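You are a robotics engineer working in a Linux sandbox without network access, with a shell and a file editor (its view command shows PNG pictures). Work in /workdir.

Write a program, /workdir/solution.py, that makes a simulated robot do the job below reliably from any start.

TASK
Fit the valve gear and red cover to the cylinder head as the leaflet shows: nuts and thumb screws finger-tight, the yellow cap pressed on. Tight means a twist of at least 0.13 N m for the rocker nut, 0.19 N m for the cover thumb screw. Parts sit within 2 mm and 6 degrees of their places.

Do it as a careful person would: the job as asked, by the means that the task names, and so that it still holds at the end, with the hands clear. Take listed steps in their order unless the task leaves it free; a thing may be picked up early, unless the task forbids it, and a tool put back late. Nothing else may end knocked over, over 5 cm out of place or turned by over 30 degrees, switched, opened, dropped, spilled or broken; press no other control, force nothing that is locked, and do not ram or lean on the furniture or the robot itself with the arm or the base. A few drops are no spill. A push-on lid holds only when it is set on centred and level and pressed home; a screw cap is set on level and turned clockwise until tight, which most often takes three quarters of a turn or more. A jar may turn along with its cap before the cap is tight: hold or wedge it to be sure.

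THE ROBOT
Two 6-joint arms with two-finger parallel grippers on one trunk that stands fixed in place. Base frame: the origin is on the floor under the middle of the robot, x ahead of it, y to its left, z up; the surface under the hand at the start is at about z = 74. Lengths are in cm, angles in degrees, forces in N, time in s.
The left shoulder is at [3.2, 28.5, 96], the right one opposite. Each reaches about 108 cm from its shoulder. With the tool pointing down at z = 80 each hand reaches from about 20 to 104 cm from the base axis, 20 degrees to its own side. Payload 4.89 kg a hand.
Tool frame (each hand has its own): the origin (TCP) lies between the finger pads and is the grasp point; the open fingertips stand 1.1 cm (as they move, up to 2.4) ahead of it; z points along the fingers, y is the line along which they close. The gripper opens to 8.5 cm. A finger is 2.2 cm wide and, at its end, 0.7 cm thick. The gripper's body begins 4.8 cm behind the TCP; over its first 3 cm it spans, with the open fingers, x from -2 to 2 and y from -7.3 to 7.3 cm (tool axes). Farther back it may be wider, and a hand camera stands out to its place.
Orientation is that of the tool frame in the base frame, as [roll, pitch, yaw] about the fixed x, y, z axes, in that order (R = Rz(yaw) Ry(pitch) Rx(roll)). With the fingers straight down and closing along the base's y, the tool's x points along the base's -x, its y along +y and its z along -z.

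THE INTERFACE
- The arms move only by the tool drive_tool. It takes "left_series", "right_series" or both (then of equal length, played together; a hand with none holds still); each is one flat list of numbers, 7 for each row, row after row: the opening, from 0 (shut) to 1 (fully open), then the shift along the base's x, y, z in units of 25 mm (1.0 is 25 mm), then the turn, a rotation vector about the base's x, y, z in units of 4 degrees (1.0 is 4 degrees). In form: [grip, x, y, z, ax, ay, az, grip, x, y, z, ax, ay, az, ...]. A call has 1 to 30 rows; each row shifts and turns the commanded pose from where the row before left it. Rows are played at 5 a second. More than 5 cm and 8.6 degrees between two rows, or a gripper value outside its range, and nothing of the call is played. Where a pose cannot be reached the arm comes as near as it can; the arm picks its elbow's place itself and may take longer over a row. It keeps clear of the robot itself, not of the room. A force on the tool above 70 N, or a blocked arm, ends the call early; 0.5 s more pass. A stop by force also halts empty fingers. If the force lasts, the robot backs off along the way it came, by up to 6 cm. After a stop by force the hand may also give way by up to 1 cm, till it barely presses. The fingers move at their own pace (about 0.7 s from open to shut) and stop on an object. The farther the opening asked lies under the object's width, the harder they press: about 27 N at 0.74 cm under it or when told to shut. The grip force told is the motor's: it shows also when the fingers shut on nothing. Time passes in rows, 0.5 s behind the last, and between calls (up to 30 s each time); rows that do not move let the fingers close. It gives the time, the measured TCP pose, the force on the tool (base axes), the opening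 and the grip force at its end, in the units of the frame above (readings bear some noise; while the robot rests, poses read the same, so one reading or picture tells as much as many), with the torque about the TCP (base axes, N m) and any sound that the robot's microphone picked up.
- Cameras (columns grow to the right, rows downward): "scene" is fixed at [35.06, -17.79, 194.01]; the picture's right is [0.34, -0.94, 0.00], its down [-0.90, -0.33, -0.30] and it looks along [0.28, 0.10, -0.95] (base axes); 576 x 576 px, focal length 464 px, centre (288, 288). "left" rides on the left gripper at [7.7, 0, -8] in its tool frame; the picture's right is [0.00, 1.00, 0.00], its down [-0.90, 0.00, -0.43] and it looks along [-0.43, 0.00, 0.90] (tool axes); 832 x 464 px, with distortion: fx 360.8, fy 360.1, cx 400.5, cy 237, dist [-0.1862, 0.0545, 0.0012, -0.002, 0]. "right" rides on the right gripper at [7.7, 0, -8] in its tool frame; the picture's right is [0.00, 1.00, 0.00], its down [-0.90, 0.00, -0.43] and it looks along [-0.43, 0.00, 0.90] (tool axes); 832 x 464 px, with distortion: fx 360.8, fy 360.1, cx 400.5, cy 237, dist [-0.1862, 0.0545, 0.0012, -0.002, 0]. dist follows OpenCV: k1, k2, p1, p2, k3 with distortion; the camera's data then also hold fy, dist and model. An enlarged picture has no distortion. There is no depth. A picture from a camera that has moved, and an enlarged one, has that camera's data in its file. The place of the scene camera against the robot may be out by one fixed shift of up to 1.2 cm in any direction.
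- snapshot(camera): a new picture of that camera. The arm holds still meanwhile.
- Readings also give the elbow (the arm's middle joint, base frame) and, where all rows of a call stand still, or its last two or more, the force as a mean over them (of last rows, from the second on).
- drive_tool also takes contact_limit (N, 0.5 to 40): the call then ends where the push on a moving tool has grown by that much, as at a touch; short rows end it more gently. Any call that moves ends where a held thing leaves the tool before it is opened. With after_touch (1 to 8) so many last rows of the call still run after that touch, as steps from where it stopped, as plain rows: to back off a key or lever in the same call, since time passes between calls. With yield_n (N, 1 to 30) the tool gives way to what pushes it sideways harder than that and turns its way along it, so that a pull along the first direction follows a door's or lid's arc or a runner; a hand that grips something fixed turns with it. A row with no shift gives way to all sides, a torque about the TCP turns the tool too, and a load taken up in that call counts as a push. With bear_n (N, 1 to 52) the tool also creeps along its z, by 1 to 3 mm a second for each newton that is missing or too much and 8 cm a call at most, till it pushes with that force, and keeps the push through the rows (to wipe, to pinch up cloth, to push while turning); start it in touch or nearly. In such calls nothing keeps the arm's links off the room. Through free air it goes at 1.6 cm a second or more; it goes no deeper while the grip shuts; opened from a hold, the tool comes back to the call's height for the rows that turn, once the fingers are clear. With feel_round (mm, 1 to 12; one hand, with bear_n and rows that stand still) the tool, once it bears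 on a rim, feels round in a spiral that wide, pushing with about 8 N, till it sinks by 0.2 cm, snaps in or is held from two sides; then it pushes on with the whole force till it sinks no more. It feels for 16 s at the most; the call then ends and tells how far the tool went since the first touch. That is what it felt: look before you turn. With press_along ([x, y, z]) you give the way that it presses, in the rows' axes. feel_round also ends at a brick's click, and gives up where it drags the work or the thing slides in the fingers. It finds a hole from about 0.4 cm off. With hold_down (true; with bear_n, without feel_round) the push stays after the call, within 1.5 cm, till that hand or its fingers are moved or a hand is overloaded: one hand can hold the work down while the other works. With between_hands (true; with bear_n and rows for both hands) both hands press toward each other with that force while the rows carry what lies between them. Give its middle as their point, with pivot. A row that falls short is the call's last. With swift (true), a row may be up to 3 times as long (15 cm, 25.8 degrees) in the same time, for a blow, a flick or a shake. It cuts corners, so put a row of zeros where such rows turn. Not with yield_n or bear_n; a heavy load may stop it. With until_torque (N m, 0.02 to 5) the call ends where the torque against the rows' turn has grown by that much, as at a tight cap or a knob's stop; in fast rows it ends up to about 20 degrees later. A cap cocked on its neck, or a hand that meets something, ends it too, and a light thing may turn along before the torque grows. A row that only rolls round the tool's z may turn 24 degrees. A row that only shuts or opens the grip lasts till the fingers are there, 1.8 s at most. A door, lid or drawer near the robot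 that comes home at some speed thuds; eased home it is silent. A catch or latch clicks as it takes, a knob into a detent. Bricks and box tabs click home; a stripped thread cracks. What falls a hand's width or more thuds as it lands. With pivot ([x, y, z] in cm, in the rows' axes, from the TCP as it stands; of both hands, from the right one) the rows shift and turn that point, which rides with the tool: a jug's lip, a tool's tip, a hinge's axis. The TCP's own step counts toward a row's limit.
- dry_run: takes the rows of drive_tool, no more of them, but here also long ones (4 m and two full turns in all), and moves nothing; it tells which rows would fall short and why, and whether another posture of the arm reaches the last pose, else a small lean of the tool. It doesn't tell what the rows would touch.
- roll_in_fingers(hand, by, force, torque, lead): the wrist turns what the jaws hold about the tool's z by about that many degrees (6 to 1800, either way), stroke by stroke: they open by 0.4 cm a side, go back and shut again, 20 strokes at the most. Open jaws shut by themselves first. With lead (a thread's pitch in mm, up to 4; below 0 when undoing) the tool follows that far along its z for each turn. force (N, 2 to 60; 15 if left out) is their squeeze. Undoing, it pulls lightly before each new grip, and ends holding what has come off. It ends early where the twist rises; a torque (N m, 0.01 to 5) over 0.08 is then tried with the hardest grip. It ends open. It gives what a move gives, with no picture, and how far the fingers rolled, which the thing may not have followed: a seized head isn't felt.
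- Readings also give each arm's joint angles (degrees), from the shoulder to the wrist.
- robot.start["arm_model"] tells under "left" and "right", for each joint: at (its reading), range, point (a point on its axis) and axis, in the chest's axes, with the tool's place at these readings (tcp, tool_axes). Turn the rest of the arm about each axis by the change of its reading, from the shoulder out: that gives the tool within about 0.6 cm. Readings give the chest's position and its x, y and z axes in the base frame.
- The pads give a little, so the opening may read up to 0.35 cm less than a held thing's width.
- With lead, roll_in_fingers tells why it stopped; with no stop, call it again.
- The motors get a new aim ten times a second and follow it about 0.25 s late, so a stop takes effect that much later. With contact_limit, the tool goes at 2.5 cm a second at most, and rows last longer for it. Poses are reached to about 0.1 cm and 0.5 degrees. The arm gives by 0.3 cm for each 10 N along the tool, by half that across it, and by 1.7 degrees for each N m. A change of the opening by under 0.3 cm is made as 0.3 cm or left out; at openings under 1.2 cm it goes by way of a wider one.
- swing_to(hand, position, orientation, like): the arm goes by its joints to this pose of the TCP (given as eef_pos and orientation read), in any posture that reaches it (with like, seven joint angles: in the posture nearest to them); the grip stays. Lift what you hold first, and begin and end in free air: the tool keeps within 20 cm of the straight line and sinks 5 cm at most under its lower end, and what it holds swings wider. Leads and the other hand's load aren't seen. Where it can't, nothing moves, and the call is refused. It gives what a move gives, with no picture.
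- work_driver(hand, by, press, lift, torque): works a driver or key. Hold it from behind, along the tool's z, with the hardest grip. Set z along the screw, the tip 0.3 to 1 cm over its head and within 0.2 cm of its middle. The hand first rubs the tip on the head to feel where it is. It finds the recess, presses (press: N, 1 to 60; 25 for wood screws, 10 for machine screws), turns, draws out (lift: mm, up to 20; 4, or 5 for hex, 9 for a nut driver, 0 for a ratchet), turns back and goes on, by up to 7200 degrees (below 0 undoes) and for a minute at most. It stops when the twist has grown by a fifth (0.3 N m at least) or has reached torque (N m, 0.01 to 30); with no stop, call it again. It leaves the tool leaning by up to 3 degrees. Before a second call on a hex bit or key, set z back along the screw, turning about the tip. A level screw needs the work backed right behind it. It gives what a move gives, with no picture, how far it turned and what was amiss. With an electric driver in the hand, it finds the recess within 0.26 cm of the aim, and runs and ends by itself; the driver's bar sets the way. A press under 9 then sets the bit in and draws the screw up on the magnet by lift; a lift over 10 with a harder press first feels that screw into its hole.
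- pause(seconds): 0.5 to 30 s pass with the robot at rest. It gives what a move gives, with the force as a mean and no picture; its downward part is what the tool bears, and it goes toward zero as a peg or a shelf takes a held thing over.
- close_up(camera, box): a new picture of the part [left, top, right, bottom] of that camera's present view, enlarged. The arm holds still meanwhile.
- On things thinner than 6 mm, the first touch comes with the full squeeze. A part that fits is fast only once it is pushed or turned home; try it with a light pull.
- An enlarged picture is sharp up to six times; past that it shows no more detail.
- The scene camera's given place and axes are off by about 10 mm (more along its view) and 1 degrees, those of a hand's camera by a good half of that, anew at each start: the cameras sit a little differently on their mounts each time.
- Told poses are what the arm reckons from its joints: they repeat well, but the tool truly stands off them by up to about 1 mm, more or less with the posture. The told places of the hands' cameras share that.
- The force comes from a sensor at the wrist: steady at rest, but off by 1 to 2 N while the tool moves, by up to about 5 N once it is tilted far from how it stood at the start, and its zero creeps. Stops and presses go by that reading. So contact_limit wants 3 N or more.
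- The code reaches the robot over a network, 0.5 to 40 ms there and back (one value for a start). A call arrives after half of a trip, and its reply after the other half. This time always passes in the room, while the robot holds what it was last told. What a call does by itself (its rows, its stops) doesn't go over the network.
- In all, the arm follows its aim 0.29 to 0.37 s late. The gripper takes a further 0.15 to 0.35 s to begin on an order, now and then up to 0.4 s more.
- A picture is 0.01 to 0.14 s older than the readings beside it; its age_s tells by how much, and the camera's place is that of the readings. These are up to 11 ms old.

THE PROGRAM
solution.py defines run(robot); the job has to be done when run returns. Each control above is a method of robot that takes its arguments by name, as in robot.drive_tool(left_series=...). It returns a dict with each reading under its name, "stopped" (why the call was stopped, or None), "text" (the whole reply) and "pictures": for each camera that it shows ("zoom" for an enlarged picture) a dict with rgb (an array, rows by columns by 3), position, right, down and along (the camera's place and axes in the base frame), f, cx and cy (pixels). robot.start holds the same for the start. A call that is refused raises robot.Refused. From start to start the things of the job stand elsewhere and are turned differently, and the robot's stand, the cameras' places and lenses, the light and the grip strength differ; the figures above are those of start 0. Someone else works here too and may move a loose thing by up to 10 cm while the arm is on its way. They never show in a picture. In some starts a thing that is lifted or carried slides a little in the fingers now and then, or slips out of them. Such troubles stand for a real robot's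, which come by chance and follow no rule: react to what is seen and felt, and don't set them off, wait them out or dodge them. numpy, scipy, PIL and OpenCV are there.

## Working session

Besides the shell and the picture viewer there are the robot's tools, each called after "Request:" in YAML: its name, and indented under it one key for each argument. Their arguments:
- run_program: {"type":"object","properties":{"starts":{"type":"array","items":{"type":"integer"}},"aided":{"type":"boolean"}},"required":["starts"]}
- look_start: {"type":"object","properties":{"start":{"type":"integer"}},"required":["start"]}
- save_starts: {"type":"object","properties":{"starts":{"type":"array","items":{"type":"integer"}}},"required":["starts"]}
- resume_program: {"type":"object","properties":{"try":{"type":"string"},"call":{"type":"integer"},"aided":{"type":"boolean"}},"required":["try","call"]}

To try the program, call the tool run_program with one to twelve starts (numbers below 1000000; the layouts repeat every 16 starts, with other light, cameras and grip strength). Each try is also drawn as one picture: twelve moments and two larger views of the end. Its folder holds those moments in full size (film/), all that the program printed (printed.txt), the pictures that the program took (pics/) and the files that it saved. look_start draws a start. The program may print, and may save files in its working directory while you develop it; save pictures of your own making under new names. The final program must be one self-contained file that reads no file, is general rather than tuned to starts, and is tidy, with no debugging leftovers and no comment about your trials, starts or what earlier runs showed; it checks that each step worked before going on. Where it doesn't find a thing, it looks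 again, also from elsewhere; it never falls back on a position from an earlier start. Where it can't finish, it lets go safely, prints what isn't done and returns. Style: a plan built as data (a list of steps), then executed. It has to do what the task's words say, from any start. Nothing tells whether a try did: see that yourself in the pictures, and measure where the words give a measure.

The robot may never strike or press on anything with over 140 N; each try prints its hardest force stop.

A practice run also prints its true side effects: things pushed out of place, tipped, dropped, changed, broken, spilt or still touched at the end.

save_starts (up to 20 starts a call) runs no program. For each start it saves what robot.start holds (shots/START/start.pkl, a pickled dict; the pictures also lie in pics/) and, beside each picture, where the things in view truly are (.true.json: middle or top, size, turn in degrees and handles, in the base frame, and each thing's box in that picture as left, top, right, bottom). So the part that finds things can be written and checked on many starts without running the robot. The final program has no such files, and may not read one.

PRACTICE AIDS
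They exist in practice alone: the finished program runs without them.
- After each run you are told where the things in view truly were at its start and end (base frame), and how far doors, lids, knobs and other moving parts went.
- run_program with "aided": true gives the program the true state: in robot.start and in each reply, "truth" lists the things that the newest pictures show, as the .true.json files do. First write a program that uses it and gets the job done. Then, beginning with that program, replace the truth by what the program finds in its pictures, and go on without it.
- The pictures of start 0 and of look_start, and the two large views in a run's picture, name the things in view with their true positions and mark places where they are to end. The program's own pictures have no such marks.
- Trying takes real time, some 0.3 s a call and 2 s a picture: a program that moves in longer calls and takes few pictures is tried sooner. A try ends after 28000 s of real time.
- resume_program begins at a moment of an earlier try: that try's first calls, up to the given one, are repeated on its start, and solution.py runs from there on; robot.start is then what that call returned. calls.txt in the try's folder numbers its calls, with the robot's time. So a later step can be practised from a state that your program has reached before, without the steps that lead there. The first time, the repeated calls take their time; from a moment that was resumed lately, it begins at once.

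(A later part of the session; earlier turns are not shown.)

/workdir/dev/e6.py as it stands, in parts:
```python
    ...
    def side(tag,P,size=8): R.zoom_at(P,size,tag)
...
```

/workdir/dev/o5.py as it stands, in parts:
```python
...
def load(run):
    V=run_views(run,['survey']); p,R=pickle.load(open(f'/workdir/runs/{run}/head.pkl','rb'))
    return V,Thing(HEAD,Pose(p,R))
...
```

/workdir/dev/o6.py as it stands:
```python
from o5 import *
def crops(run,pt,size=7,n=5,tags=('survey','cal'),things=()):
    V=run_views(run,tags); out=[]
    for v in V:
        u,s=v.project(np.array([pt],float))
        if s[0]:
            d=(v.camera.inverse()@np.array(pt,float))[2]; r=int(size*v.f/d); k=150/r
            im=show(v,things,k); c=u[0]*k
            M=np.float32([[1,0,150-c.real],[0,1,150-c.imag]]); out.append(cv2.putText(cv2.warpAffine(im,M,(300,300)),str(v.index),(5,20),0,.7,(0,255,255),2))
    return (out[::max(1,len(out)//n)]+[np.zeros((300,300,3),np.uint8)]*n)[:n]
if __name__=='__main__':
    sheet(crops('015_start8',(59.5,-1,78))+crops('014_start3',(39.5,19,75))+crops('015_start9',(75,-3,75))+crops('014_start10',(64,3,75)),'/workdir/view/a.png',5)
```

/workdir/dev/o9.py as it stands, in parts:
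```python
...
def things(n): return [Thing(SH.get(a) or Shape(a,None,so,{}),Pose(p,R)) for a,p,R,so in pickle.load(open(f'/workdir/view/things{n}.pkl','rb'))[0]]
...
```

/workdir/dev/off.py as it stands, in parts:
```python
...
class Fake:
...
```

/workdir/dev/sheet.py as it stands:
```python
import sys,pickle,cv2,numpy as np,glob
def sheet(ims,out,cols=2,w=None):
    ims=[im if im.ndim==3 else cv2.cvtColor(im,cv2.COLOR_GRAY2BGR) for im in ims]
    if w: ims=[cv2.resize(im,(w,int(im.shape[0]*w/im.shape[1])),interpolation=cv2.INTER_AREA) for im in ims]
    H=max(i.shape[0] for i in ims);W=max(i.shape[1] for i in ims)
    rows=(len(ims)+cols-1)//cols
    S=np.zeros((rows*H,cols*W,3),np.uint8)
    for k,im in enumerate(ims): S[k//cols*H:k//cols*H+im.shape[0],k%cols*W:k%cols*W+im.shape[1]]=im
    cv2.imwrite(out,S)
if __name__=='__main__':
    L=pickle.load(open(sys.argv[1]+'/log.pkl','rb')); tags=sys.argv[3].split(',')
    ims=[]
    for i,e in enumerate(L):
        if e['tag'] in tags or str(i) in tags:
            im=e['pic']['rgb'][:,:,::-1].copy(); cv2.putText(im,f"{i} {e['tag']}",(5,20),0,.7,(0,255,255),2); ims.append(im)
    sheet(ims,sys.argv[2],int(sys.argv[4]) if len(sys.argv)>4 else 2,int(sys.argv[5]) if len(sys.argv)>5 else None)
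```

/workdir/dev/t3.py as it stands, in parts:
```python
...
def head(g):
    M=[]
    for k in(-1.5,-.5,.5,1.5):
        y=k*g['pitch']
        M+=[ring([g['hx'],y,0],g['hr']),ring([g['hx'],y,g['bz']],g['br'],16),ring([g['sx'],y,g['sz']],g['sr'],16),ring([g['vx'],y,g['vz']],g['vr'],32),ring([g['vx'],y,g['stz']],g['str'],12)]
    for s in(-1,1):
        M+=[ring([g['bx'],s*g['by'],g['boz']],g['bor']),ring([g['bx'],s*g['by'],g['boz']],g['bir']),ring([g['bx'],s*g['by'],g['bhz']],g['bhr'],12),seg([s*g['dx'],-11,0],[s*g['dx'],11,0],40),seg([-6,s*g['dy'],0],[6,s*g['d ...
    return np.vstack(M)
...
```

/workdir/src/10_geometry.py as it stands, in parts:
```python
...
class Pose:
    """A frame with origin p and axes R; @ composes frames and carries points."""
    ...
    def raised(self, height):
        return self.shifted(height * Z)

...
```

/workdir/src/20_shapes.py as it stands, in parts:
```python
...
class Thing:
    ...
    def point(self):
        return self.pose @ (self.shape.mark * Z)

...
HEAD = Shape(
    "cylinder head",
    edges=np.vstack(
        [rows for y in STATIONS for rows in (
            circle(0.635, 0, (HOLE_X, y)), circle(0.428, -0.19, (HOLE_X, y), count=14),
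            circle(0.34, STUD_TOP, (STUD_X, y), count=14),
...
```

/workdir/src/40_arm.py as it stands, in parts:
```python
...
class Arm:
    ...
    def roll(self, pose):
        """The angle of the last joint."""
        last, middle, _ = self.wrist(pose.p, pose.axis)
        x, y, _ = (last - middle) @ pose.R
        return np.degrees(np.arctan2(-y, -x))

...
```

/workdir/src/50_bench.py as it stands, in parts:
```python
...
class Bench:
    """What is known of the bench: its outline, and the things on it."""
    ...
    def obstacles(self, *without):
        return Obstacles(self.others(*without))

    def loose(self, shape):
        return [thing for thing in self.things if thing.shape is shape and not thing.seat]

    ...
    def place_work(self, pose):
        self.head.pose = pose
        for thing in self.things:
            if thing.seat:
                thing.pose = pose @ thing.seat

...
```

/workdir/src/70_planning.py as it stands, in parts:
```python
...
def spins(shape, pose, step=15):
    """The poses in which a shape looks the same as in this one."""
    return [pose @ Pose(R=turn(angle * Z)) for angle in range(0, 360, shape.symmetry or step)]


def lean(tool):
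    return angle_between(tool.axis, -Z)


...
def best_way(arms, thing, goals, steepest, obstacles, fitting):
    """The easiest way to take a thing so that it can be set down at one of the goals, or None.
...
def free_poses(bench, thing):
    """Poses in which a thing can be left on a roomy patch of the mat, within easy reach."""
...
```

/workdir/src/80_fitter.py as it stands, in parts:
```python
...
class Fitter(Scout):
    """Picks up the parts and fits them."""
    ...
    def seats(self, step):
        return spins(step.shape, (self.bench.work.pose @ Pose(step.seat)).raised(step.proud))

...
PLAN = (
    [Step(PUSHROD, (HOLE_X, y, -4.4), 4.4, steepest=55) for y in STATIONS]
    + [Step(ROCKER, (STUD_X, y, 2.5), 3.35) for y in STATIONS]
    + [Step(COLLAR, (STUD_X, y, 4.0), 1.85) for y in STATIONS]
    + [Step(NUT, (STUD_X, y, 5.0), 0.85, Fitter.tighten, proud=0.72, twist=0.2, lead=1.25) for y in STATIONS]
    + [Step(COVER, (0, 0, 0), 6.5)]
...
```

```bash
cd /workdir && cat src/50_bench.py src/60_robot.py src/70_planning.py
```

```text
# ---------------------------------------------------------------- what stands on the bench

AREA = np.array([(28, 110), (-70, 70)])
CELLS = grid(*(span(*ends, 1) for ends in AREA), [TABLE])
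STOCK = {LEAFLET: 1, COVER: 1, BLOCK: 1, PUSHROD: 4, CAP: 1, ROCKER: 4, SCREW: 2, COLLAR: 4, NUT: 4}


def blobs(cells, width):
    """The outlines (x, y) of those patches of marked cells that are at least so wide."""
    marked = cells.reshape(1 + np.ptp(AREA, axis=1)).astype(np.uint8)
    opened = cv2.morphologyEx(marked, cv2.MORPH_OPEN, np.ones((width, width)))
    outlines = cv2.findContours(opened, cv2.RETR_EXTERNAL, cv2.CHAIN_APPROX_SIMPLE)[0]
    return [(outline[:, 0, ::-1] + AREA[:, 0]).astype(np.float32) for outline in outlines]


def likeness(views, thing):
    """About 1 for a thing that is there, under 0.6 for one that is not."""
    edges, tints = judge(views, thing, 0.1)
    return edges / thing.shape.fair * min(1, 1.6 * tints)


def settle(views, thing, step, width=3):
    """Fit a rough match closely, and score it."""
    thing = home_in(views, thing, step, 0.06, width)
    spread = (0.3, 0.3, 0, 0, 0, 5) if thing.upright else (0.3, 0.3, 0.03, 1, 1, 5)
    thing.pose = refine(views, thing.shape.edges, thing.pose, spread, (0.2, 0.12, 0.08))
    return replace(thing, score=likeness(views, thing))


class Bench:
    """What is known of the bench: its outline, and the things on it."""

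    def __init__(self):
        self.head = None
        self.things = []
        self.outline = None

    def others(self, *without):
        return [thing for thing in self.things if thing not in without]

    def obstacles(self, *without):
        return Obstacles(self.others(*without))

    def loose(self, shape):
        return [thing for thing in self.things if thing.shape is shape and not thing.seat]

    def lacking(self, shape):
        return STOCK[shape] - sum(thing.shape is shape for thing in self.things)

    @property
    def work(self):
        """What the next part goes onto: the head, or the cover once that is on."""
        return next((thing for thing in self.things if thing.shape is COVER and thing.seat), self.head)

    def place_work(self, pose):
        self.head.pose = pose
        for thing in self.things:
            if thing.seat:
                thing.pose = pose @ thing.seat

    def inside(self, points):
        """How far points lie within the outline of the mat."""
        return -(points[:, :2] @ self.outline[:, :2].T + self.outline[:, 2]).max(1)

    def discover(self, views, shapes, area=AREA):
        """Add the lacking things of these shapes that the views show, trying their usual rests first."""
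        for rank in range(max(len(shape.rests) for shape in shapes)):
            obstacles, bare, guesses = self.obstacles(), [view.without(self.things) for view in views], []
            for shape in shapes:
                if self.lacking(shape) and rank < len(shape.rests):
                    step = np.clip(shape.radius / 18, 0.25, 0.9)
                    guesses += [settle(bare, guess, step / 2) for guess in search(
                        bare, shape, shape.rests[rank], area, step, 2 * self.lacking(shape) + 3,
                        lambda spots: (self.inside(spots) > 0) & (obstacles.gaps(spots) > 0))]
            for guess in sorted(guesses, key=lambda thing: -thing.score):
                if guess.score > 0.65 and self.lacking(guess.shape) and likeness(bare, guess) > 0.6:
                    self.things.append(guess)
                    bare = [view.without([guess]) for view in bare]

    def discover_rods(self, views):
        """Add the pushrods that stand in the holes of their block."""
        rods = [Thing(PUSHROD, block.pose @ Pose((0, y, 0.6))) for block in self.loose(BLOCK) for y in BLOCK_HOLES]
        for rod in rods:
            rod.score = judge(views, rod, 0.1)[0]
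        rods.sort(key=lambda rod: -rod.score)
        self.things += [rod for rod in rods[:self.lacking(PUSHROD)] if rod.score > 0.19]

    def add_clutter(self, views, width, height):
        """Note whatever else covers the mat as boxes of some height."""
        covered = tint_share([view.without(self.things) for view in views], MAT, CELLS) < 0.3
        for outline in blobs(covered & (self.inside(CELLS) > 1) & (self.obstacles().gaps(CELLS) > 1), width):
            centre, size, yaw = cv2.minAreaRect(outline)
            solid = box(*((-side / 2 - 0.5, side / 2 + 0.5) for side in size), (0, height))
            self.things.append(Thing(Shape("clutter", None, [solid], {}), Pose((*centre, TABLE), turn(yaw * Z))))

    def take_stock(self, views):
        """Find all that is not yet fitted anew, the big things first."""
        self.things = [thing for thing in self.things if thing.seat or thing.shape in (HEAD, LEAFLET)]
        mat = np.vstack(blobs(tint_share(views, MAT, CELLS) > 0.5, 7))
        self.outline = ConvexHull(cv2.boxPoints(cv2.minAreaRect(mat))).equations
        for shape in (LEAFLET, COVER, BLOCK):
            self.discover(views, [shape])
        self.discover_rods(views)
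        self.add_clutter(views, 5, 14)
        self.discover(views, [CAP, ROCKER, SCREW, COLLAR, NUT, PUSHROD])
        self.add_clutter(views, 1, 2)


# ---------------------------------------------------------------- moving about and looking round

OVERVIEWS = ((54, 24, -25), (54, 5, 0), (44, 14, 0), (64, 14, -10))          # x, y and yaw, for the left arm
CALIBRATION_VIEWS = (                                                        # yaw, tilt, distance, sideways
    (0, 0, 34, 0), (0, 0, 28, 10), (0, -25, 26, 0), (0, 0, 26, -10), (35, 10, 28, 0), (80, -15, 26, 7), (125, 0, 24, 0),
    (60, 20, 30, -7), (0, 0, 21, 0), (-45, 20, 24, 0), (-90, 0, 34, -8), (-135, -10, 26, 5), (-175, 0, 22, 0))
SURVEYS = (                                                                  # x, y, yaw, tilt, distance
    ((46, 12, 0, 15, 40), (46, 38, 0, 15, 40), (68, 38, 0, 15, 40), (68, 12, 0, 15, 40), (88, 12, 0, 8, 40), (88, 38, 0, 8, 40)),
    ((46, 6, 20, 5, 34), (46, 32, -20, 5, 34), (64, 44, -40, 10, 34), (62, 16, 60, 15, 34), (76, 4, 30, 25, 34),
     (80, 26, -30, 20, 34), (92, 20, 0, 0, 40), (90, 44, 0, 0, 40)))


class Scout:
    """Moves the arms about the bench, clear of all that is known, and finds things."""

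    def __init__(self, robot):
        self.robot = robot
        self.arms = [Arm(robot, "left"), Arm(robot, "right")]
        self.bench = Bench()
        self.surveys = 0

    # ---- travel

    def route(self, arm, goal, margin=1.5):
        """The lowest way up, across and down to the goal that keeps the hand and its load clear."""
        obstacles = self.bench.obstacles()
        points = gripper_skin(round(max(arm.opening, arm.asked), 1))
        if arm.load:
            points = np.vstack([points] + [arm.load.pose @ skin([np.c_[solid.min(0), solid.max(0)]], 1.0)
                                           for solid in arm.load.shape.solids])

        def clear(a, b):
            for pose in arm.between(a, b, 2.0):
                body = arm.body(pose, points)
                if arm.slack(pose) < 0 or body[:, 2].min() < TABLE + margin or obstacles.gaps(body).min() < margin:
                    return False
            return True

        def climb(pose, height):
            """Straight up as far as the arm reaches, and the rest of the way toward the shoulder."""
            top = pose
            while top.p[2] < height - 0.05 and arm.slack(top.raised(min(1, height - top.p[2]))) >= 0:
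                top = top.raised(min(1, height - top.p[2]))
            inner = top.raised(height - top.p[2])
            for _ in range(20):
                if arm.slack(inner) < 0:
                    inner = inner.shifted(unit((arm.shoulder - inner.p) * (1, 1, 0)))
            return top, inner

        for extra in span(0, 30, 2):
            height = max(arm.aim.p[2], goal.p[2]) + extra
            stops = [*climb(arm.aim, height), *climb(goal, height)[::-1]]
            if all(clear(a, b) for a, b in zip(stops, stops[1:])):
                return stops
        raise Trouble(f"the {arm.side} arm finds no clear way")

    def travel(self, arm, goal):
        """Take a hand to a pose in free air. The other arm makes room first."""
        for other in self.arms:
            if other is not arm and np.linalg.norm(other.pose.p - self.parking(other).p) > 2:
                self.follow(other, self.parking(other))
        self.follow(arm, goal)

    def follow(self, arm, goal):
        for stop in self.route(arm, goal) + [goal]:
            if np.linalg.norm(stop.p - arm.aim.p) > 0.1 or not np.allclose(stop.R, arm.aim.R, atol=0.002):
                arm.go(stop, step=3.0 if arm.load else 4.5)

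    @staticmethod
    def parking(arm):
        return Pose((42, 56 * arm.sign, 110), pointing_down(0))

    def can_stand(self, arm, pose, margin=2.5):
        body = arm.body(pose, gripper_skin(FULL_OPENING))
        return arm.slack(pose) > 0.5 and self.bench.obstacles().gaps(body).min() > margin

    # ---- finding the head, and calibrating on it

    def find_head(self):
        for (x, y, yaw), arm in product(OVERVIEWS, self.arms):
            self.travel(arm, Pose((x, y * arm.sign, 114), pointing_down(yaw * arm.sign)))
            view = arm.look()
            arm.mat = view.mat_chroma()
            guesses = search([view], HEAD, HEAD.rests[0], ((45, 92), (-30, 30)), 0.6, 8)
            head = max((home_in([view], guess, 0.3, 0.15, 5) for guess in guesses), key=lambda thing: thing.score)
            head.pose = refine([view], HEAD.edges, head.pose, (1, 1, 0.7, 0, 0, 3), (0.4, 0.3, 0.2))
            if judge([view], head, 0.15)[0] > 0.45:
                self.bench.head = head
                self.bench.things.append(head)
                return
        raise Trouble("the cylinder head was not found")

    def calibrate(self, arm):
        """Find how the camera sits on the hand, from views of the head from all sides."""
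        head = self.bench.head
        for farther in (0, 4):
            arm.mount, views = CAMERA, []
            for yaw, tilt, distance, sideways in CALIBRATION_VIEWS:
                axes = pointing_down(yaw * arm.sign, tilt)
                pose = arm.aimed(head.point + Z + sideways * arm.sign * axes[:, 1], distance + farther, axes)
                if self.can_stand(arm, pose):
                    self.travel(arm, pose)
                    views.append(arm.look(head.point + Z, 17))
                    if arm.mat is None:
                        arm.mat = arm.look().mat_chroma()
            if views and fit_mount(views, head):
                return
        raise Trouble(f"the {arm.side} camera could not be calibrated")

    # ---- finding the parts

    def lookout(self, arm, point, yaw, tilt, distance):
        """A pose high over the bench from which the camera sees a point, leaning outward if need be."""
        for less in range(0, 60, 4):
            pose = arm.aimed(point, distance + less / 4, pointing_down(yaw, tilt - less))
            pose = pose.raised(max(0, (98 if self.bench.loose(LEAFLET) else 104) - pose.p[2]))
            if self.can_stand(arm, pose):
                return pose
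        return None

    def survey(self):
        """Look over the whole bench with both cameras, from other places than last time."""
        views = []
        for arm in sorted(self.arms, key=lambda arm: abs(arm.pose.p[1])):
            arm.set_opening(FULL_OPENING)
            for x, y, yaw, tilt, distance in SURVEYS[self.surveys % len(SURVEYS)]:
                if pose := self.lookout(arm, np.array([x, y * arm.sign, TABLE]), yaw * arm.sign, tilt, distance):
                    self.travel(arm, pose)
                    views.append(arm.look())
        self.surveys += 1
        self.bench.take_stock(views)

    def look_around(self, arm, shape, point):
        """Seek a missing thing near a point."""
        views = []
        arm.set_opening(FULL_OPENING)
        for yaw, tilt in ((-25, 0), (25, 22)):
            if pose := self.lookout(arm, np.r_[point[:2], TABLE], yaw, tilt, 36):
                self.travel(arm, pose)
                views.append(arm.look())
        if views:
            self.bench.discover(views, [shape], point[:2, None] + (-16, 16))


# ---------------------------------------------------------------- choosing how to hold and place a thing

PLAY = 0.9          # by how much the fingers stand wider than a thing, going down to it
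LOOK = 8.0          # the height over a grasp from which a thing is first looked at


def grasps(thing):
    """Tool poses that pinch a thing as it lies and keep the fingertips off its support."""
    for pinch in thing.shape.pinches:
        point = thing.pose @ (pinch.height * Z)
        for closing in (thing.pose.R @ turn(bearing * Z) @ X for bearing in pinch.bearings):
            room = min(pinch.drop, point[2] - TABLE - 0.15 - (pinch.width / 2 + 1.1) * abs(closing[2]))
            for tilt in range(-48, 49, 8) if abs(closing[2]) < 0.6 else ():
                axis = turn(tilt * closing) @ unit(closing * closing[2] - Z)
                across = np.cross(closing, axis)
                for aside in (0, 0.35, 0.7, 0.9):           # toward the lower corner of the pads
                    depth = min(pinch.drop, (room - (1.1 - aside) * abs(across[2])) / -axis[2])
                    if depth > 0.5 * pinch.drop:
                        break
                if depth > 0.15:
                    tcp = point + np.sign(across[2]) * aside * across - (finger_reach(pinch.width) - depth) * axis
                    yield pinch, Pose(tcp, np.c_[across, closing, axis])


def spins(shape, pose, step=15):
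    """The poses in which a shape looks the same as in this one."""
    return [pose @ Pose(R=turn(angle * Z)) for angle in range(0, 360, shape.symmetry or step)]


def lean(tool):
    return angle_between(tool.axis, -Z)


def strain(arm, tool):
    """How awkward a pose is for an arm; infinite if it cannot get there from above."""
    slack = min(arm.slack(tool), arm.slack(tool.raised(LOOK)))
    if slack < 0.7:
        return np.inf
    return (max(0, 1 - slack / 4) + (lean(tool) / 30) ** 2 + (tool.R[2, 1] / 0.25) ** 2 + (arm.roll(tool) / 130) ** 2
            + max(0, -arm.sign * tool.p[1] / 25) ** 2)


def crowding(arm, tool, opening, obstacles):
    """How near the hand comes to other things; infinite if it would touch them."""
    body = arm.body(tool, gripper_skin(round(opening, 1)))
    hand = body[len(gripper_skin(round(opening, 1))) - len(HAND_SKIN):]
    gap = min(obstacles.gaps(body, 1.5).min(), obstacles.gaps(hand, 2.0).min() - 0.5, hand[:, 2].min() - TABLE - 0.8)
    return np.inf if gap < 0.1 or body[:, 2].min() < TABLE + 0.05 else 1.5 * (1 - gap / 1.5) ** 2


def best_placing(arm, load, pinch, goals, steepest, obstacles, bound=np.inf):
    """The cost and the goal that suit a load best; the goal is None if none costs under bound."""
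    tools = [(goal @ load.inverse(), goal) for goal in goals]
    best = None
    for cost, tool, goal in sorted(((strain(arm, tool), tool, goal) for tool, goal in tools if lean(tool) < steepest),
                                   key=lambda option: option[0]):
        if cost >= bound:
            break
        cost += crowding(arm, tool, pinch.width + PLAY, obstacles)
        if cost < bound:
            bound, best = cost, goal
    return bound, best


@dataclass
class Way:
    """A way to pick up a thing."""
    arm: Arm
    thing: Thing
    pinch: Pinch
    tool: Pose


def best_way(arms, thing, goals, steepest, obstacles, fitting):
    """The easiest way to take a thing so that it can be set down at one of the goals, or None.

    For fitting, a thing is held by its first pinch, with its foot in sight of the camera.
    """
    options = [(strain(arm, tool) + 0.3 * thing.shape.pinches.index(pinch), Way(arm, thing, pinch, tool))
               for (pinch, tool), arm in product(grasps(thing), arms)
               if not fitting or pinch is thing.shape.pinches[0] and (tool.inverse() @ thing.pose.p)[0] > -1.5]
    bound, best = np.inf, None
    for cost, way in sorted(options, key=lambda option: option[0]):
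        if cost >= bound:
            break
        load = way.tool.inverse() @ thing.pose
        if all(lean(goal @ load.inverse()) >= steepest for goal in goals):
            continue
        cost += crowding(way.arm, way.tool, way.pinch.width + PLAY, obstacles)
        if cost < bound:
            eyes = [(way.tool.raised(height) @ way.arm.mount).p for height in (LOOK, 2)]
            cost += sum(2.0 for eye in eyes if not obstacles.in_sight(thing.point[None], eye)[0])
            placing, goal = best_placing(way.arm, load, way.pinch, goals, steepest, obstacles, bound - cost)
            if goal:
                bound, best = cost + placing, way
    return best


def free_poses(bench, thing):
    """Poses in which a thing can be left on a roomy patch of the mat, within easy reach."""
    spots = grid(span(40, 68, 2), span(-42, 42, 2), [TABLE])
    room = np.minimum(bench.obstacles(thing).gaps(spots, 12), bench.inside(spots))
    merit = np.minimum(room, 9) - 0.02 * np.linalg.norm(spots - thing.point, axis=1)
    (axes, height), poses = thing.shape.rests[0], []
    for _ in range(3):
        spot = spots[merit.argmax()]
        merit[np.linalg.norm(spots - spot, axis=1) < 8] = -np.inf
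        for yaw in range(0, 360, 30):
            turned = thing.moved(Pose(R=turn(yaw * Z) @ axes))
            middle = (turned.corners.min(0) + turned.corners.max(0)) / 2
            poses.append(turned.pose.shifted(spot - np.r_[middle[:2], turned.point[2] - height]))
    return poses
```

```bash
cd /workdir && cat src/80_fitter.py; echo ------; cat dev/dbg.py; echo -----; cat dev/o9.py; echo ----; cat dev/off.py; ls dev view | head -100
```

```text
# ---------------------------------------------------------------- fitting the parts

class Moved(Trouble):
    """A thing is no longer quite where the hand was going for it."""


class Fitter(Scout):
    """Picks up the parts and fits them."""

    # ---- picking up

    def sight(self, arm, thing, reach):
        """Look at a loose thing and better its pose."""
        if thing.shape is PUSHROD and thing.upright:
            return self.sight_rod(arm, thing)
        view = arm.look_at(thing, reach + 0.7).without(self.bench.others(thing))
        seen = settle([view], thing, reach / 5, 5)
        if seen.score < 0.5:
            self.bench.things.remove(thing)
            raise Trouble(f"a {thing.shape.name} is not where it was")
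        shift, thing.pose = np.abs(seen.corners - thing.corners).max(), seen.pose
        if shift > 0.8:
            raise Moved(f"a {thing.shape.name} lies a little elsewhere")

    def sight_rod(self, arm, rod):
        """A standing pushrod mirrors the wood, so it is placed by its block."""
        block = self.bench.loose(BLOCK)[0]
        view = arm.look(rod.pose @ (3 * Z), 14)
        seen = settle([view], block, 0.15)
        rod.pose = seen.pose @ block.pose.inverse() @ rod.pose
        block.pose = seen.pose
        if seen.score < 0.35:
            self.bench.things.remove(rod)
            raise Trouble("the pushrod block is not where it was")

    def take(self, way):
        arm, thing, pinch = way.arm, way.thing, way.pinch
        hold = thing.pose.inverse() @ way.tool
        arm.set_opening(pinch.width + PLAY)
        self.travel(arm, way.tool.raised(LOOK))
        self.sight(arm, thing, 1.2)
        arm.go((thing.pose @ hold).raised(2.5), 0.5, contact_limit=8)
        self.sight(arm, thing, 0.5)
        arm.move((thing.pose @ hold).raised(2.5), rest=1)
        if arm.feel_down(thing.pose @ hold, 0.3) and arm.pose.p[2] > (thing.pose @ hold).p[2] + 0.25:
            raise Trouble(f"the fingers touched something on their way to a {thing.shape.name}")
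        arm.drive([arm.aim] * 2)
        self.sight(arm, thing, 0.3)
        arm.set_opening(0)
        self.bench.things.remove(thing)
        if abs(arm.opening - pinch.width) > 0.3:
            arm.set_opening(pinch.width + PLAY)
            raise Trouble(f"the fingers did not close on the {thing.shape.name}")
        load = arm.pose.inverse() @ thing.pose
        load = load.turned(hold.R.T @ load.R.T, load @ (pinch.height * Z))
        arm.load, arm.pinch = thing.moved(load.shifted(-(load @ (pinch.height * Z)) * Y)), pinch
        arm.go(arm.aim.raised(6), 1.5)
        self.sight_load(arm)

    def sight_load(self, arm):
        """See how the load sits in the fingers, where it may have twisted."""
        held, view = arm.held, arm.look_at(arm.held, 1.0)
        shape, pivot = held.shape, held.pose @ (arm.pinch.height * Z)
        long = shape.radius > 6 and shape is not COVER
        step = yaw_step(shape, 0.15)
        twists = span(-30, 30, step) if long else span(-12, 12, step) if shape in (ROCKER, COVER) else [0]
        turns = [turn(twist * arm.pose.axis) @ turn(swing * arm.pose.R[:, 1])
                 for twist, swing in product(twists, span(-16, 16, step) if long else [0])]
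        poses = [held.pose] + [held.pose.turned(matrix, pivot) for matrix in turns]
        scores = [judge([view], held.moved(pose), 0.1)[0] for pose in poses]
        held.pose = poses[np.argmax(np.r_[scores[0] + 0.03, scores[1:]])]
        tilt = 3 if long else 0.7
        spread = (0.15 + 0.4 * long, 0.15 + 0.4 * long, 0.04 + 0.1 * long, tilt, tilt, 3)
        held.pose = refine([view], shape.edges, held.pose, spread, (0.25, 0.15, 0.08, 0.05))
        held.score = judge([view], held, 0.1)[0] / shape.fair
        arm.load = held.moved(arm.pose.inverse() @ held.pose)

    # ---- setting down

    def let_go(self, arm):
        """Open the fingers and lift them off the load; gives the thing as it was left."""
        thing, arm.load = arm.held, None
        self.bench.things.append(thing)
        arm.set_opening(arm.opening + PLAY)
        arm.go(arm.aim.raised(5), 1.5)
        return thing

    def set_aside(self, arm):
        """Put the load down on a free patch of the mat."""
        for again in (False, True):
            goals = [goal.raised(0.3) for pose in free_poses(self.bench, arm.held) for goal in spins(arm.load.shape, pose, 30)]
            goal = best_placing(arm, arm.load.pose, arm.pinch, goals, 75, self.bench.obstacles())[1]
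            if not goal:
                raise Trouble(f"there is no room to put the {arm.load.shape.name} down")
            self.travel(arm, (goal @ arm.load.pose.inverse()).raised(3))
            if not again:
                self.sight_load(arm)
        arm.feel_down(arm.aim.raised(-3.5))
        thing = self.let_go(arm)
        thing.pose = Pose(np.r_[thing.pose.p[:2], goal.p[2] - 0.3], goal.R)

    def relay(self, thing):
        """Move a thing to where it is easier to take."""
        goals = [goal.raised(0.3) for pose in free_poses(self.bench, thing)[:12] for goal in spins(thing.shape, pose, 30)]
        way = best_way(self.arms, thing, goals, 70, self.bench.obstacles(thing), fitting=False)
        if not way:
            raise Trouble(f"there is no way to take a {thing.shape.name}")
        self.take(way)
        self.set_aside(way.arm)

    # ---- putting in place

    def sight_work(self, arm, point):
        """Better the pose of the head, as this camera sees it from here."""
        work = self.bench.work
        hiding = [thing for thing in self.bench.things if thing.seat and work.shape is HEAD]
        view = arm.look(point, 16).without(hiding + ([arm.held] if arm.load else []))
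        pose = refine([view], work.shape.edges, work.pose, (0.15, 0.15, 0.06, 0, 0, 0.4), (0.2, 0.1, 0.06, 0.04))
        if judge([view], work.moved(pose), 0.1)[0] > 0.25:
            self.bench.place_work(pose)

    def seats(self, step):
        return spins(step.shape, (self.bench.work.pose @ Pose(step.seat)).raised(step.proud))

    def line_up(self, arm, step):
        """Bring the load straight over its seat. Gives the tool's pose with the load at rest there."""
        goal = best_placing(arm, arm.load.pose, arm.pinch, self.seats(step), step.steepest + 8, self.bench.obstacles())[1]
        if not goal:
            raise Trouble(f"the {step.shape.name} cannot be fitted as it is held")
        hover = step.entry - step.proud + 1.5
        self.travel(arm, (goal @ arm.load.pose.inverse()).raised(hover))
        for _ in range(4):
            self.sight_load(arm)
            self.sight_work(arm, goal.p + (hover - 1.5) * Z)
            held = arm.held.pose
            goal = min(self.seats(step), key=lambda seat: np.linalg.norm(turn_vector(seat.R @ held.R.T)))
            if step.shape.symmetry < 90:
                goal = Pose(goal.p, turn_onto(held.axis, Z) @ held.R)
            tool = goal @ arm.load.pose.inverse()
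            if np.abs(held.p - goal.p)[:2].max() < 0.06 and np.linalg.norm(turn_vector(goal.R @ held.R.T)) < 0.8:
                return arm.aim.raised(goal.p[2] - held.p[2])
            arm.go(tool.raised(hover), 0.5)
        return tool

    def insert(self, arm, step):
        """Lower the load until it rests where it should, feeling for the way in if it stands on a rim."""
        for _ in range(3):
            tool = self.line_up(arm, step)
            hover = arm.aim
            arm.feel_down(tool.raised(-0.4))
            if arm.pose.p[2] > tool.p[2] + 0.25:
                arm.bear(8, 1, feel_round=3)
                arm.feel_down(arm.aim.raised(tool.p[2] - 0.4 - arm.aim.p[2]))
            if abs(arm.pose.p[2] - tool.p[2]) < 0.25:
                return
            arm.go(arm.aim.raised(hover.p[2] - arm.aim.p[2]), 0.5)
        raise Trouble(f"the {step.shape.name} does not go into its place")

    def inspect(self, arm, thing, step):
        """See that a part sits in its place, and note it as fitted."""
        thing.seat = Pose(step.seat)
        self.bench.place_work(self.bench.head.pose)
        view = arm.look_at(thing)
        seen = thing.moved(refine([view], step.shape.edges, thing.pose, (0.1, 0.1, 0.1, 0, 0, 5), (0.25, 0.15, 0.08)))
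        print('inspect', step.shape.name, seen.pose.p - thing.pose.p, round(seen.pose.yaw - thing.pose.yaw, 1), np.round(judge([view], seen, 0.1), 2))

    # ---- the ways to finish a part

    def leave(self, arm, step):
        self.inspect(arm, self.let_go(arm), step)

    def tighten(self, arm, step):
        """Roll the part between the fingers until it is tight."""
        thing, arm.load = arm.held, None
        self.bench.things.append(thing)
        if lean(arm.pose) > 3:
            arm.set_opening(arm.opening + PLAY)
            arm.go(arm.aim.raised(6), 1.5)
            top = self.bench.work.pose @ Pose(step.seat).raised(step.proud)
            thing.pose = top
            tool = Pose(top @ ((arm.pinch.height + finger_reach(arm.pinch.width) - 0.55) * Z), pointing_down(0))
            self.travel(arm, tool.raised(4))
            self.sight_work(arm, thing.point)
            tool = Pose(np.r_[(self.bench.work.pose @ step.seat)[:2], tool.p[2]], tool.R)
            arm.go(tool.raised(4))
            arm.feel_down(tool, 0.3)
        for _ in range(6):
            reply = self.robot.roll_in_fingers(hand=arm.side, by=1800, force=15, torque=step.twist, lead=step.lead)
            arm.read(reply, retake=True)
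            print('roll', arm.pose.p, reply['text'].split('\n')[-3:])
            if "twist" in (arm.stopped or ""):
                break
        arm.asked = arm.opening
        arm.go(arm.aim.raised(5), 1.5)
        self.inspect(arm, thing, step)

    def press(self, arm, step):
        """Push the cap home."""
        print('cap touch', arm.held.pose.p - self.bench.work.pose.p)
        arm.bear(30, 3)
        print('cap pressed', arm.held.pose.p - self.bench.work.pose.p, arm.force, arm.stopped)
        thing = self.let_go(arm)
        self.inspect(arm, thing, step)

    # ---- one step of the plan

    def attempt(self, step):
        """Take one of the loose parts and fit it, or bring one to where it can be taken."""
        seats = self.seats(step)
        things = sorted(self.bench.loose(step.shape), key=lambda thing: np.linalg.norm(thing.point - seats[0].p))
        if not things:
            raise Trouble(f"no {step.shape.name} is in sight")
        for thing in things:
            if way := best_way(self.arms, thing, seats, step.steepest, self.bench.obstacles(thing), fitting=True):
                self.take(way)
                self.insert(way.arm, step)
                step.finish(self, way.arm, step)
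                return True
        self.relay(things[0])
        return False

    def recover(self):
        """Get both hands empty and clear of the bench."""
        for arm in self.arms:
            if arm.pose.p[2] < 92:
                arm.move(arm.aim.raised(6), 1.5, rest=2)
            if arm.load:
                self.set_aside(arm)

    def fit(self, step):
        for _ in range(8):
            try:
                if self.attempt(step):
                    return
            except Moved as trouble:
                print(trouble)
                self.recover()
            except Trouble as trouble:
                print(trouble)
                self.recover()
                self.survey()
        raise Trouble("too many tries")


# ---------------------------------------------------------------- the plan

@dataclass
class Step:
    shape: Shape
    seat: tuple                 # where its foot ends, in the head's frame
    entry: float                # how far over the seat it comes to its hole or stud
    finish: Callable = Fitter.leave
    steepest: float = 2         # how far the tool may lean when it sets the part in
    proud: float = 0.0          # how far over the seat it rests until it is screwed or pressed home
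    twist: float = 0.0
    lead: float = 0.0           # mm a turn


PLAN = (
    [Step(PUSHROD, (HOLE_X, y, -4.4), 4.4, steepest=55) for y in STATIONS]
    + [Step(ROCKER, (STUD_X, y, 2.5), 3.35) for y in STATIONS]
    + [Step(COLLAR, (STUD_X, y, 4.0), 1.85) for y in STATIONS]
    + [Step(NUT, (STUD_X, y, 5.0), 0.85, Fitter.tighten, proud=0.72, twist=0.2, lead=1.25) for y in STATIONS]
    + [Step(COVER, (0, 0, 0), 6.5)]
    + [Step(SCREW, (0, y, 0), 7.5, Fitter.tighten, steepest=65, proud=0.75, twist=0.28, lead=1.0) for y in BOSSES]
    + [Step(CAP, (0, 0, 8.1), 1.7, Fitter.press, proud=1.0)])


def run(robot):
    fitter = Fitter(robot)
    fitter.find_head()
    for arm in fitter.arms:
        fitter.calibrate(arm)
    fitter.survey()
    for step in PLAN:
        fitter.fit(step)
    for arm in fitter.arms:
        fitter.follow(arm, fitter.parking(arm))
------

# ---- debug wrapper (development only)
import pickle as _pk, time as _time
np.set_printoptions(precision=2,suppress=True,linewidth=200)
LOG=[]; TAG=['']
_vinit=View.__init__
def _view(self,picture,arm):
    _vinit(self,picture,arm)
    LOG.append(dict(tag=TAG[0],side=arm.side,p=arm.pose.p,R=arm.pose.R,opening=arm.opening,mount=(arm.mount.p,arm.mount.R),mat=arm.mat,
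        pic={k:v for k,v in picture.items() if k!='rgb'},png=cv2.imencode('.png',self.rgb,[cv2.IMWRITE_PNG_COMPRESSION,1])[1]))
    self.index=len(LOG)-1
    with open('log.pkl','ab') as f: _pk.dump(LOG[-1],f)
    LOG[-1]=None
View.__init__=_view
-----
from o6 import *
SH={s.name:s for s in (HEAD,LEAFLET,BLOCK,PUSHROD,ROCKER,COLLAR,NUT,COVER,SCREW,CAP)}
def things(n): return [Thing(SH.get(a) or Shape(a,None,so,{}),Pose(p,R)) for a,p,R,so in pickle.load(open(f'/workdir/view/things{n}.pkl','rb'))[0]]
def rn(n): return [r for r in RUNS if r.endswith(f'start{n}')][0]
if __name__=='__main__':
    ims=[]
    for r in RUNS:
        n=int(r.split('start')[1]); im=ortho(load(r)[0],1.)
        px=lambda P:np.c_[(YS[-1]-P[:,1])/CELL,(XS[-1]-P[:,0])/CELL].round().astype(np.int32)
        for t in things(n):
            col=(0,0,255) if t.shape is SCREW else (255,0,255) if t.shape.name=='clutter' else (255,255,0)
            if t.shape not in (HEAD,COVER,BLOCK):
                for so in t.shape.solids[:1 if t.shape is LEAFLET else 9]: cv2.polylines(im,[cv2.convexHull(px(t.pose@so))],True,col,1)
        eq=pickle.load(open(f'/workdir/view/things{n}.pkl','rb'))[1]; d=(CELLS@eq[:,:2].T+eq[:,2]).max(1).reshape(len(XS),len(YS))[::-1,::-1]; im[abs(d)<.15]=(0,255,0)
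        ims.append(cv2.putText(im,str(n),(5,20),0,.7,(0,255,255),2))
    sheet(ims,'/workdir/view/a.png',3)
----
import os,sys,glob,pickle,json,time,types
sys.path.insert(0,'/workdir/dev')
exec(''.join(open(f).read() for f in sorted(glob.glob('/workdir/src/[0-9]*.py'))))
from sheet import sheet
np.set_printoptions(precision=2,suppress=True,linewidth=200)
class Fake:
    def __init__(s,n): s.start=pickle.load(open(f'/workdir/shots/{n}/start.pkl','rb'))
def start_views(n):
    r=Fake(n); out=[]
    for side in('left','right'):
        A=Arm(r,side); p=dict(r.start['pictures'][side])
        K=np.array([[p['f'],0,p['cx']],[0,p['fy'],p['cy']],[0,0,1]]); K2=np.array([[400,0,416],[0,400,280],[0,0,1.]])
        p['rgb']=cv2.undistort(p['rgb'],K,np.array(p['dist']),None,K2); p.update(f=400,cx=416,cy=280); out.append(View(p,A)); A.mat=out[-1].mat_chroma()
    return out
def records(run):
    with open(f'/workdir/runs/{run}/log.pkl','rb') as f:
        while True:
            try: yield pickle.load(f)
            except EOFError: return
def run_views(run,tags=None,idx=None):
    r=Fake(0); arms={s:Arm(r,s) for s in('left','right')}; out=[]
    for i,e in enumerate(records(run)):
        if (tags is None or any(e['tag'].startswith(t) for t in tags)) and (idx is None or i in idx):
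            A=arms[e['side']]; A.pose=Pose(e['p'],e['R']); A.opening=e['opening']; A.mount=Pose(*e['mount']); A.mat=e['mat']
            v=View(dict(e['pic'],rgb=cv2.imdecode(e['png'],1)),A); v.tag=e['tag']; v.index=i; out.append(v)
    return out
def truth(n):
    seen={}
    for k in (n%16,n%16+16):
      for c in('scene','left','right'):
        for t in json.load(open(f'/workdir/shots/{k}/pics/000_{c}.true.json'))['things']: seen[(t['name'],tuple(t['centre']))]=t
    return list(seen.values())
def show(view,things=(),k=1,mask=False,label=None):
    im=cv2.resize(view.rgb[:,:,::-1],None,fx=k,fy=k,interpolation=cv2.INTER_CUBIC)
    if mask: im[cv2.resize(view.floor,im.shape[1::-1])>0,0]=200
    for t in things:
        u,n,v,_=view.trace(t.shape.edges,t.pose.R,t.pose.p[None])
        for q in u[v]: cv2.circle(im,(int(((q.real+.5)*k-.5)*16),int(((q.imag+.5)*k-.5)*16)),14,(0,255,0),-1,cv2.LINE_AA,4)
    cv2.putText(im,label or f"{getattr(view,'index','')} {getattr(view,'tag','')}",(5,22),0,.8,(0,255,255),2)
    return im
dev:
base0.py
dbg.py
e1.py
e2.py
e3.py
e4.py
e5.py
e6.py
e7.py
e8.py
e9.py
fit0.py
geo0.py
kin.py
mont.py
o1.py
o10.py
o11.py
o12.py
o2.py
o3.py
o4.py
o5.py
o6.py
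o7.py
o8.py
o9.py
off.py
sheet.py
t1.py
t10.py
t11.py
t2.py
t3.py
t4.py
t5.py
t6.py
t7.py
t8.py
t9.py
tr.py
tr2.py

view:
a.png
b.png
c.png
d.png
e.png
m0.png
m1.png
m2.png
m3.png
things0.pkl
things1.pkl
things10.pkl
things12.pkl
things13.pkl
things14.pkl
things15.pkl
things2.pkl
things3.pkl
things4.pkl
things5.pkl
things7.pkl
things8.pkl
things9.pkl
```

View /workdir/start0/pics/000_scene.png

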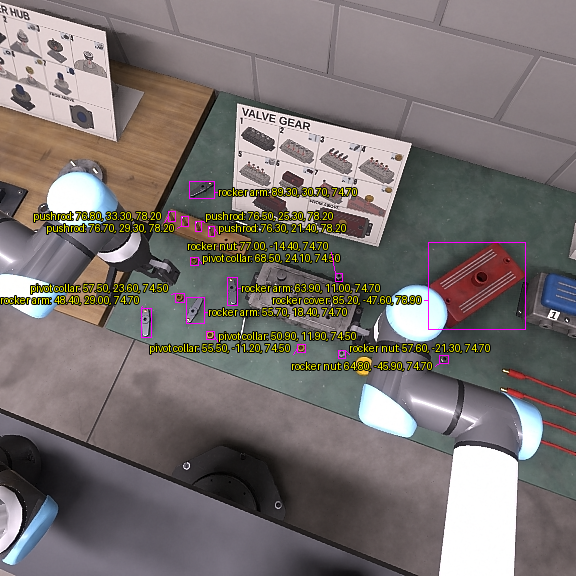

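```bash
cd /workdir && cat > dev/p1.py <<'EOF'
from o9 import *
def bench(n):
    b=Bench(); b.things=things(n); b.head=[t for t in b.things if t.shape is HEAD][0]
    b.outline=pickle.load(open(f'/workdir/view/things{n}.pkl','rb'))[1]; return b
if __name__=='__main__':
  for n in map(int,sys.argv[1:]):
    f=Fitter(Fake(n)); f.bench=bench(n); print('==',n,f.bench.head.pose.p)
    for step in PLAN:
        t0=time.time(); seats=f.seats(step)
        ts=sorted(f.bench.loose(step.shape), key=lambda thing: np.linalg.norm(thing.point - seats[0].p))
        for t in ts:
            if way:=best_way(f.arms,t,seats,step.steepest,f.bench.obstacles(t),True): break
        rel=''
        if not way:
            t=ts[0]; rel='RELAY'
            goals = [goal.raised(0.3) for pose in free_poses(f.bench, t)[:12] for goal in spins(t.shape, pose, 30)]
            way=best_way(f.arms,t,goals,70,f.bench.obstacles(t),False)
        if way: print(f'{step.shape.name:12s}',t.point.round(1),way.arm.side[0],f'lean {lean(way.tool):.0f} roll {way.arm.roll(way.tool):.0f} pinch {way.pinch.width}',rel,f'{time.time()-t0:.1f}s')
        else: print(f'{step.shape.name:12s}',t.point.round(1),'NO WAY',f'{time.time()-t0:.1f}s')
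        t.seat=Pose(step.seat); f.bench.place_work(f.bench.head.pose)
EOF
export OMP_NUM_THREADS=1 OPENBLAS_NUM_THREADS=1; cd dev; python p1.py 2
```

```text
== 2 [67.03  2.03 79.83]Traceback (most recent call last):
  File "/workdir/dev/p1.py", line 14, in <module>
    if not way:
           ^^^
NameError: name 'way' is not defined. Did you mean: 'Way'?
```

```bash
cd /workdir/dev && cat o5.py o7.py
```

```text
from off import *
CELL=.25; XS,YS=span(28,112,CELL),span(-68,68,CELL); CELLS=grid(XS,YS)
def load(run):
    V=run_views(run,['survey']); p,R=pickle.load(open(f'/workdir/runs/{run}/head.pkl','rb'))
    return V,Thing(HEAD,Pose(p,R))
RUNS=sorted([os.path.basename(os.path.dirname(f)) for f in glob.glob('/workdir/runs/01[4-7]*/head.pkl')],key=lambda r:int(r.split('start')[1]))
def ortho(V,h=.6):
    P=np.c_[CELLS,np.full(len(CELLS),TABLE+h)]; best=np.full(len(P),1e9); im=np.zeros((len(P),3),np.uint8)
    for v in V:
        u,s=v.project(P); d=np.linalg.norm(P[:,:2]-v.camera.p[:2],axis=1); k=s&(d<best); best[k]=d[k]; im[k]=lookup(v.rgb,u[k])[:,::-1]
    return im.reshape(len(XS),len(YS),3)[::-1,::-1].copy()
if __name__=='__main__':
    sheet([cv2.putText(ortho(load(r)[0]),r[9:],(5,20),0,.7,(0,255,255),2) for r in RUNS],'/workdir/view/a.png',3)
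from o5 import *
for run in RUNS:
    n=int(run.split('start')[1])
    if sys.argv[1:] and str(n) not in sys.argv[1:]: continue
    V,head=load(run); B=Bench(); B.things=[head]; print(n,end=' '); t0=time.time(); B.take_stock(V); things=B.things; print('\n  ',*[sh.name[-4:]+':'+','.join(str(round(100*t.score)) for t in things if t.shape is sh) for sh in STOCK],round(time.time()-t0),end='s ')
    err=[(round(min(np.linalg.norm((u.pose@(.6*X if u.shape is ROCKER else 0*X))[:2]-t['centre'][:2]) for u in things),2),t['name'],t['centre']) for t in truth(n) if t['name']!='pushrod']
    print('err',max(err) if max(err)[0]>.25 else max(err)[0],flush=True)
    pickle.dump(([(t.shape.name,t.pose.p,t.pose.R,t.shape.solids) for t in things],B.outline),open(f'/workdir/view/things{n}.pkl','wb'))
```

```bash
cd /workdir/dev && export OMP_NUM_THREADS=1 OPENBLAS_NUM_THREADS=1; (python o7.py 0 1 2 3 4 5 7 > /tmp/a.txt 2>&1 &  python o7.py 8 9 10 12 13 14 15 > /tmp/b.txt 2>&1; wait); cat /tmp/a.txt /tmp/b.txt
```

```text
0 
   flet:121 over:109 lock:107 hrod:37,37,34,30 cap:116 cker:107,103,101,92 crew:115,109 llar:111,108,105,104 nut:104,100,100,99 29s err 0.17
1 
   flet:110 over:109 lock:102 hrod:38,37,36,33 cap:113 cker:103,101,99,82 crew:102,99 llar:101,100,98,97 nut:103,97,97,93 23s err 0.21
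2 
   flet:120 over:109 lock:106 hrod:38,36,32,31 cap:116 cker:96,94,92,84 crew:101,91 llar:109,107,106,105 nut:106,104,101,95 27s err 0.15
3 
   flet:115 over:114 lock:108 hrod:35,33,32,27 cap:118 cker:110,107,101,89 crew:112,68 llar:109,109,107,105 nut:111,108,106,106 33s err 0.1
4 
   flet:112 over:110 lock:108 hrod:48,48,45,39 cap:114 cker:107,106,102,98 crew:103,81 llar:110,108,107,104 nut:106,104,101,100 32s err 0.11
5 
   flet:113 over:103 lock:95 hrod:41,40,37,36 cap:104 cker:107,106,93,87 crew:95,83 llar:113,108,95,86 nut:107,86,86,68 29s err (np.float64(0.54), 'rocker arm', [43.8, 26.3, 74.7])
7 
   flet:118 over:111 lock:110 hrod:40,39,38,30 cap:116 cker:107,100,97,90 crew:115,99 llar:109,107,107,101 nut:110,108,103,95 30s err 0.15
8 
   flet:117 over:108 lock:105 hrod:37,33,31,29 cap:113 cker:105,105,101,98 crew:101,72 llar:110,109,107,100 nut:107,106,98,96 43s err 0.12
9 
   flet:108 over:113 lock:104 hrod:44,39,36,32 cap:108 cker:100,98,93,89 crew:108,102 llar:107,100,98,96 nut:101,94,93,83 23s err 0.12
10 
   flet:122 over:107 lock:105 hrod:33,33,30,30 cap:115 cker:109,101,90,81 crew:101,86 llar:108,106,105,100 nut:110,103,101,99 26s err 0.13
12 
   flet:120 over:110 lock:107 hrod:30,29,25,24 cap:114 cker:109,104,100,93 crew:117,115 llar:107,107,107,107 nut:107,106,105,104 28s err 0.11
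13 
   flet:114 over:108 lock:97 hrod:37,32,31,31 cap:113 cker:105,96,94,75 crew:97,89 llar:101,100,94,90 nut:99,97,97,95 31s err 0.08
14 
   flet:120 over:107 lock:108 hrod:44,42,39,34 cap:108 cker:103,102,96,88 crew:103,87 llar:110,110,108,106 nut:109,108,104,104 30s err 0.17
15 
   flet:118 over:103 lock:100 hrod:38,37,30,28 cap:113 cker:104,100,96,93 crew:88,77 llar:103,102,96,89 nut:106,102,100,99 31s err 0.15
```

```bash
cd /workdir/dev && export OMP_NUM_THREADS=1 OPENBLAS_NUM_THREADS=1; python p1.py 2
```

```text
== 2 [67.03  2.03 79.83]
pushrod      [78.  29.  80.8] l lean 0 roll -0 pinch 0.8  1.1s
pushrod      [78.  33.  80.8] l lean 0 roll -3 pinch 0.8  1.1s
pushrod      [78.  37.  80.8] l lean 0 roll -7 pinch 0.8  0.7s
pushrod      [78.  41.  80.8] l lean 0 roll 5 pinch 0.8  0.6s
rocker       [80.5 -4.5 74.8] r lean 0 roll 102 pinch 2.4  0.0s
rocker       [80.4 12.3 74.8] l lean 0 roll -65 pinch 2.4  0.0s
rocker       [58.1 23.8 74.8] l lean 0 roll 58 pinch 2.4  0.0s
rocker       [89.1 30.8 74.8] l lean 0 roll 23 pinch 2.4  0.0s
collar       [52.6 -8.8 74.6] r lean 0 roll -7 pinch 2.0  0.6s
collar       [53.  15.6 74.6] l lean 0 roll 0 pinch 2.0  0.9s
collar       [62.6 35.2 74.6] l lean 0 roll -6 pinch 2.0  0.7s
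collar       [71.9 41.  74.6] l lean 0 roll -11 pinch 2.0  0.4s
nut          [55.7 -3.9 74.8] r lean 0 roll -37 pinch 1.7  0.1s
nut          [55.6  0.1 74.8] l lean 0 roll 2 pinch 1.7  0.1s
nut          [48.3 14.6 74.8] l lean 0 roll 14 pinch 1.7  0.0s
nut          [ 71.  -18.1  74.8] r lean 0 roll -15 pinch 1.7  0.1s
cover        [ 66.  -35.1  82.7] r lean 0 roll -28 pinch 3.3  0.1s
thumb screw  [49.   6.9 75.5] l lean 48 roll -147 pinch 2.7  0.4s
thumb screw  [71.6 20.9 75.3] l lean 8 roll -15 pinch 0.55 RELAY 0.3s
cap          [ 57.8 -21.7  75.1] r lean 0 roll -7 pinch 4.5  0.3s
```

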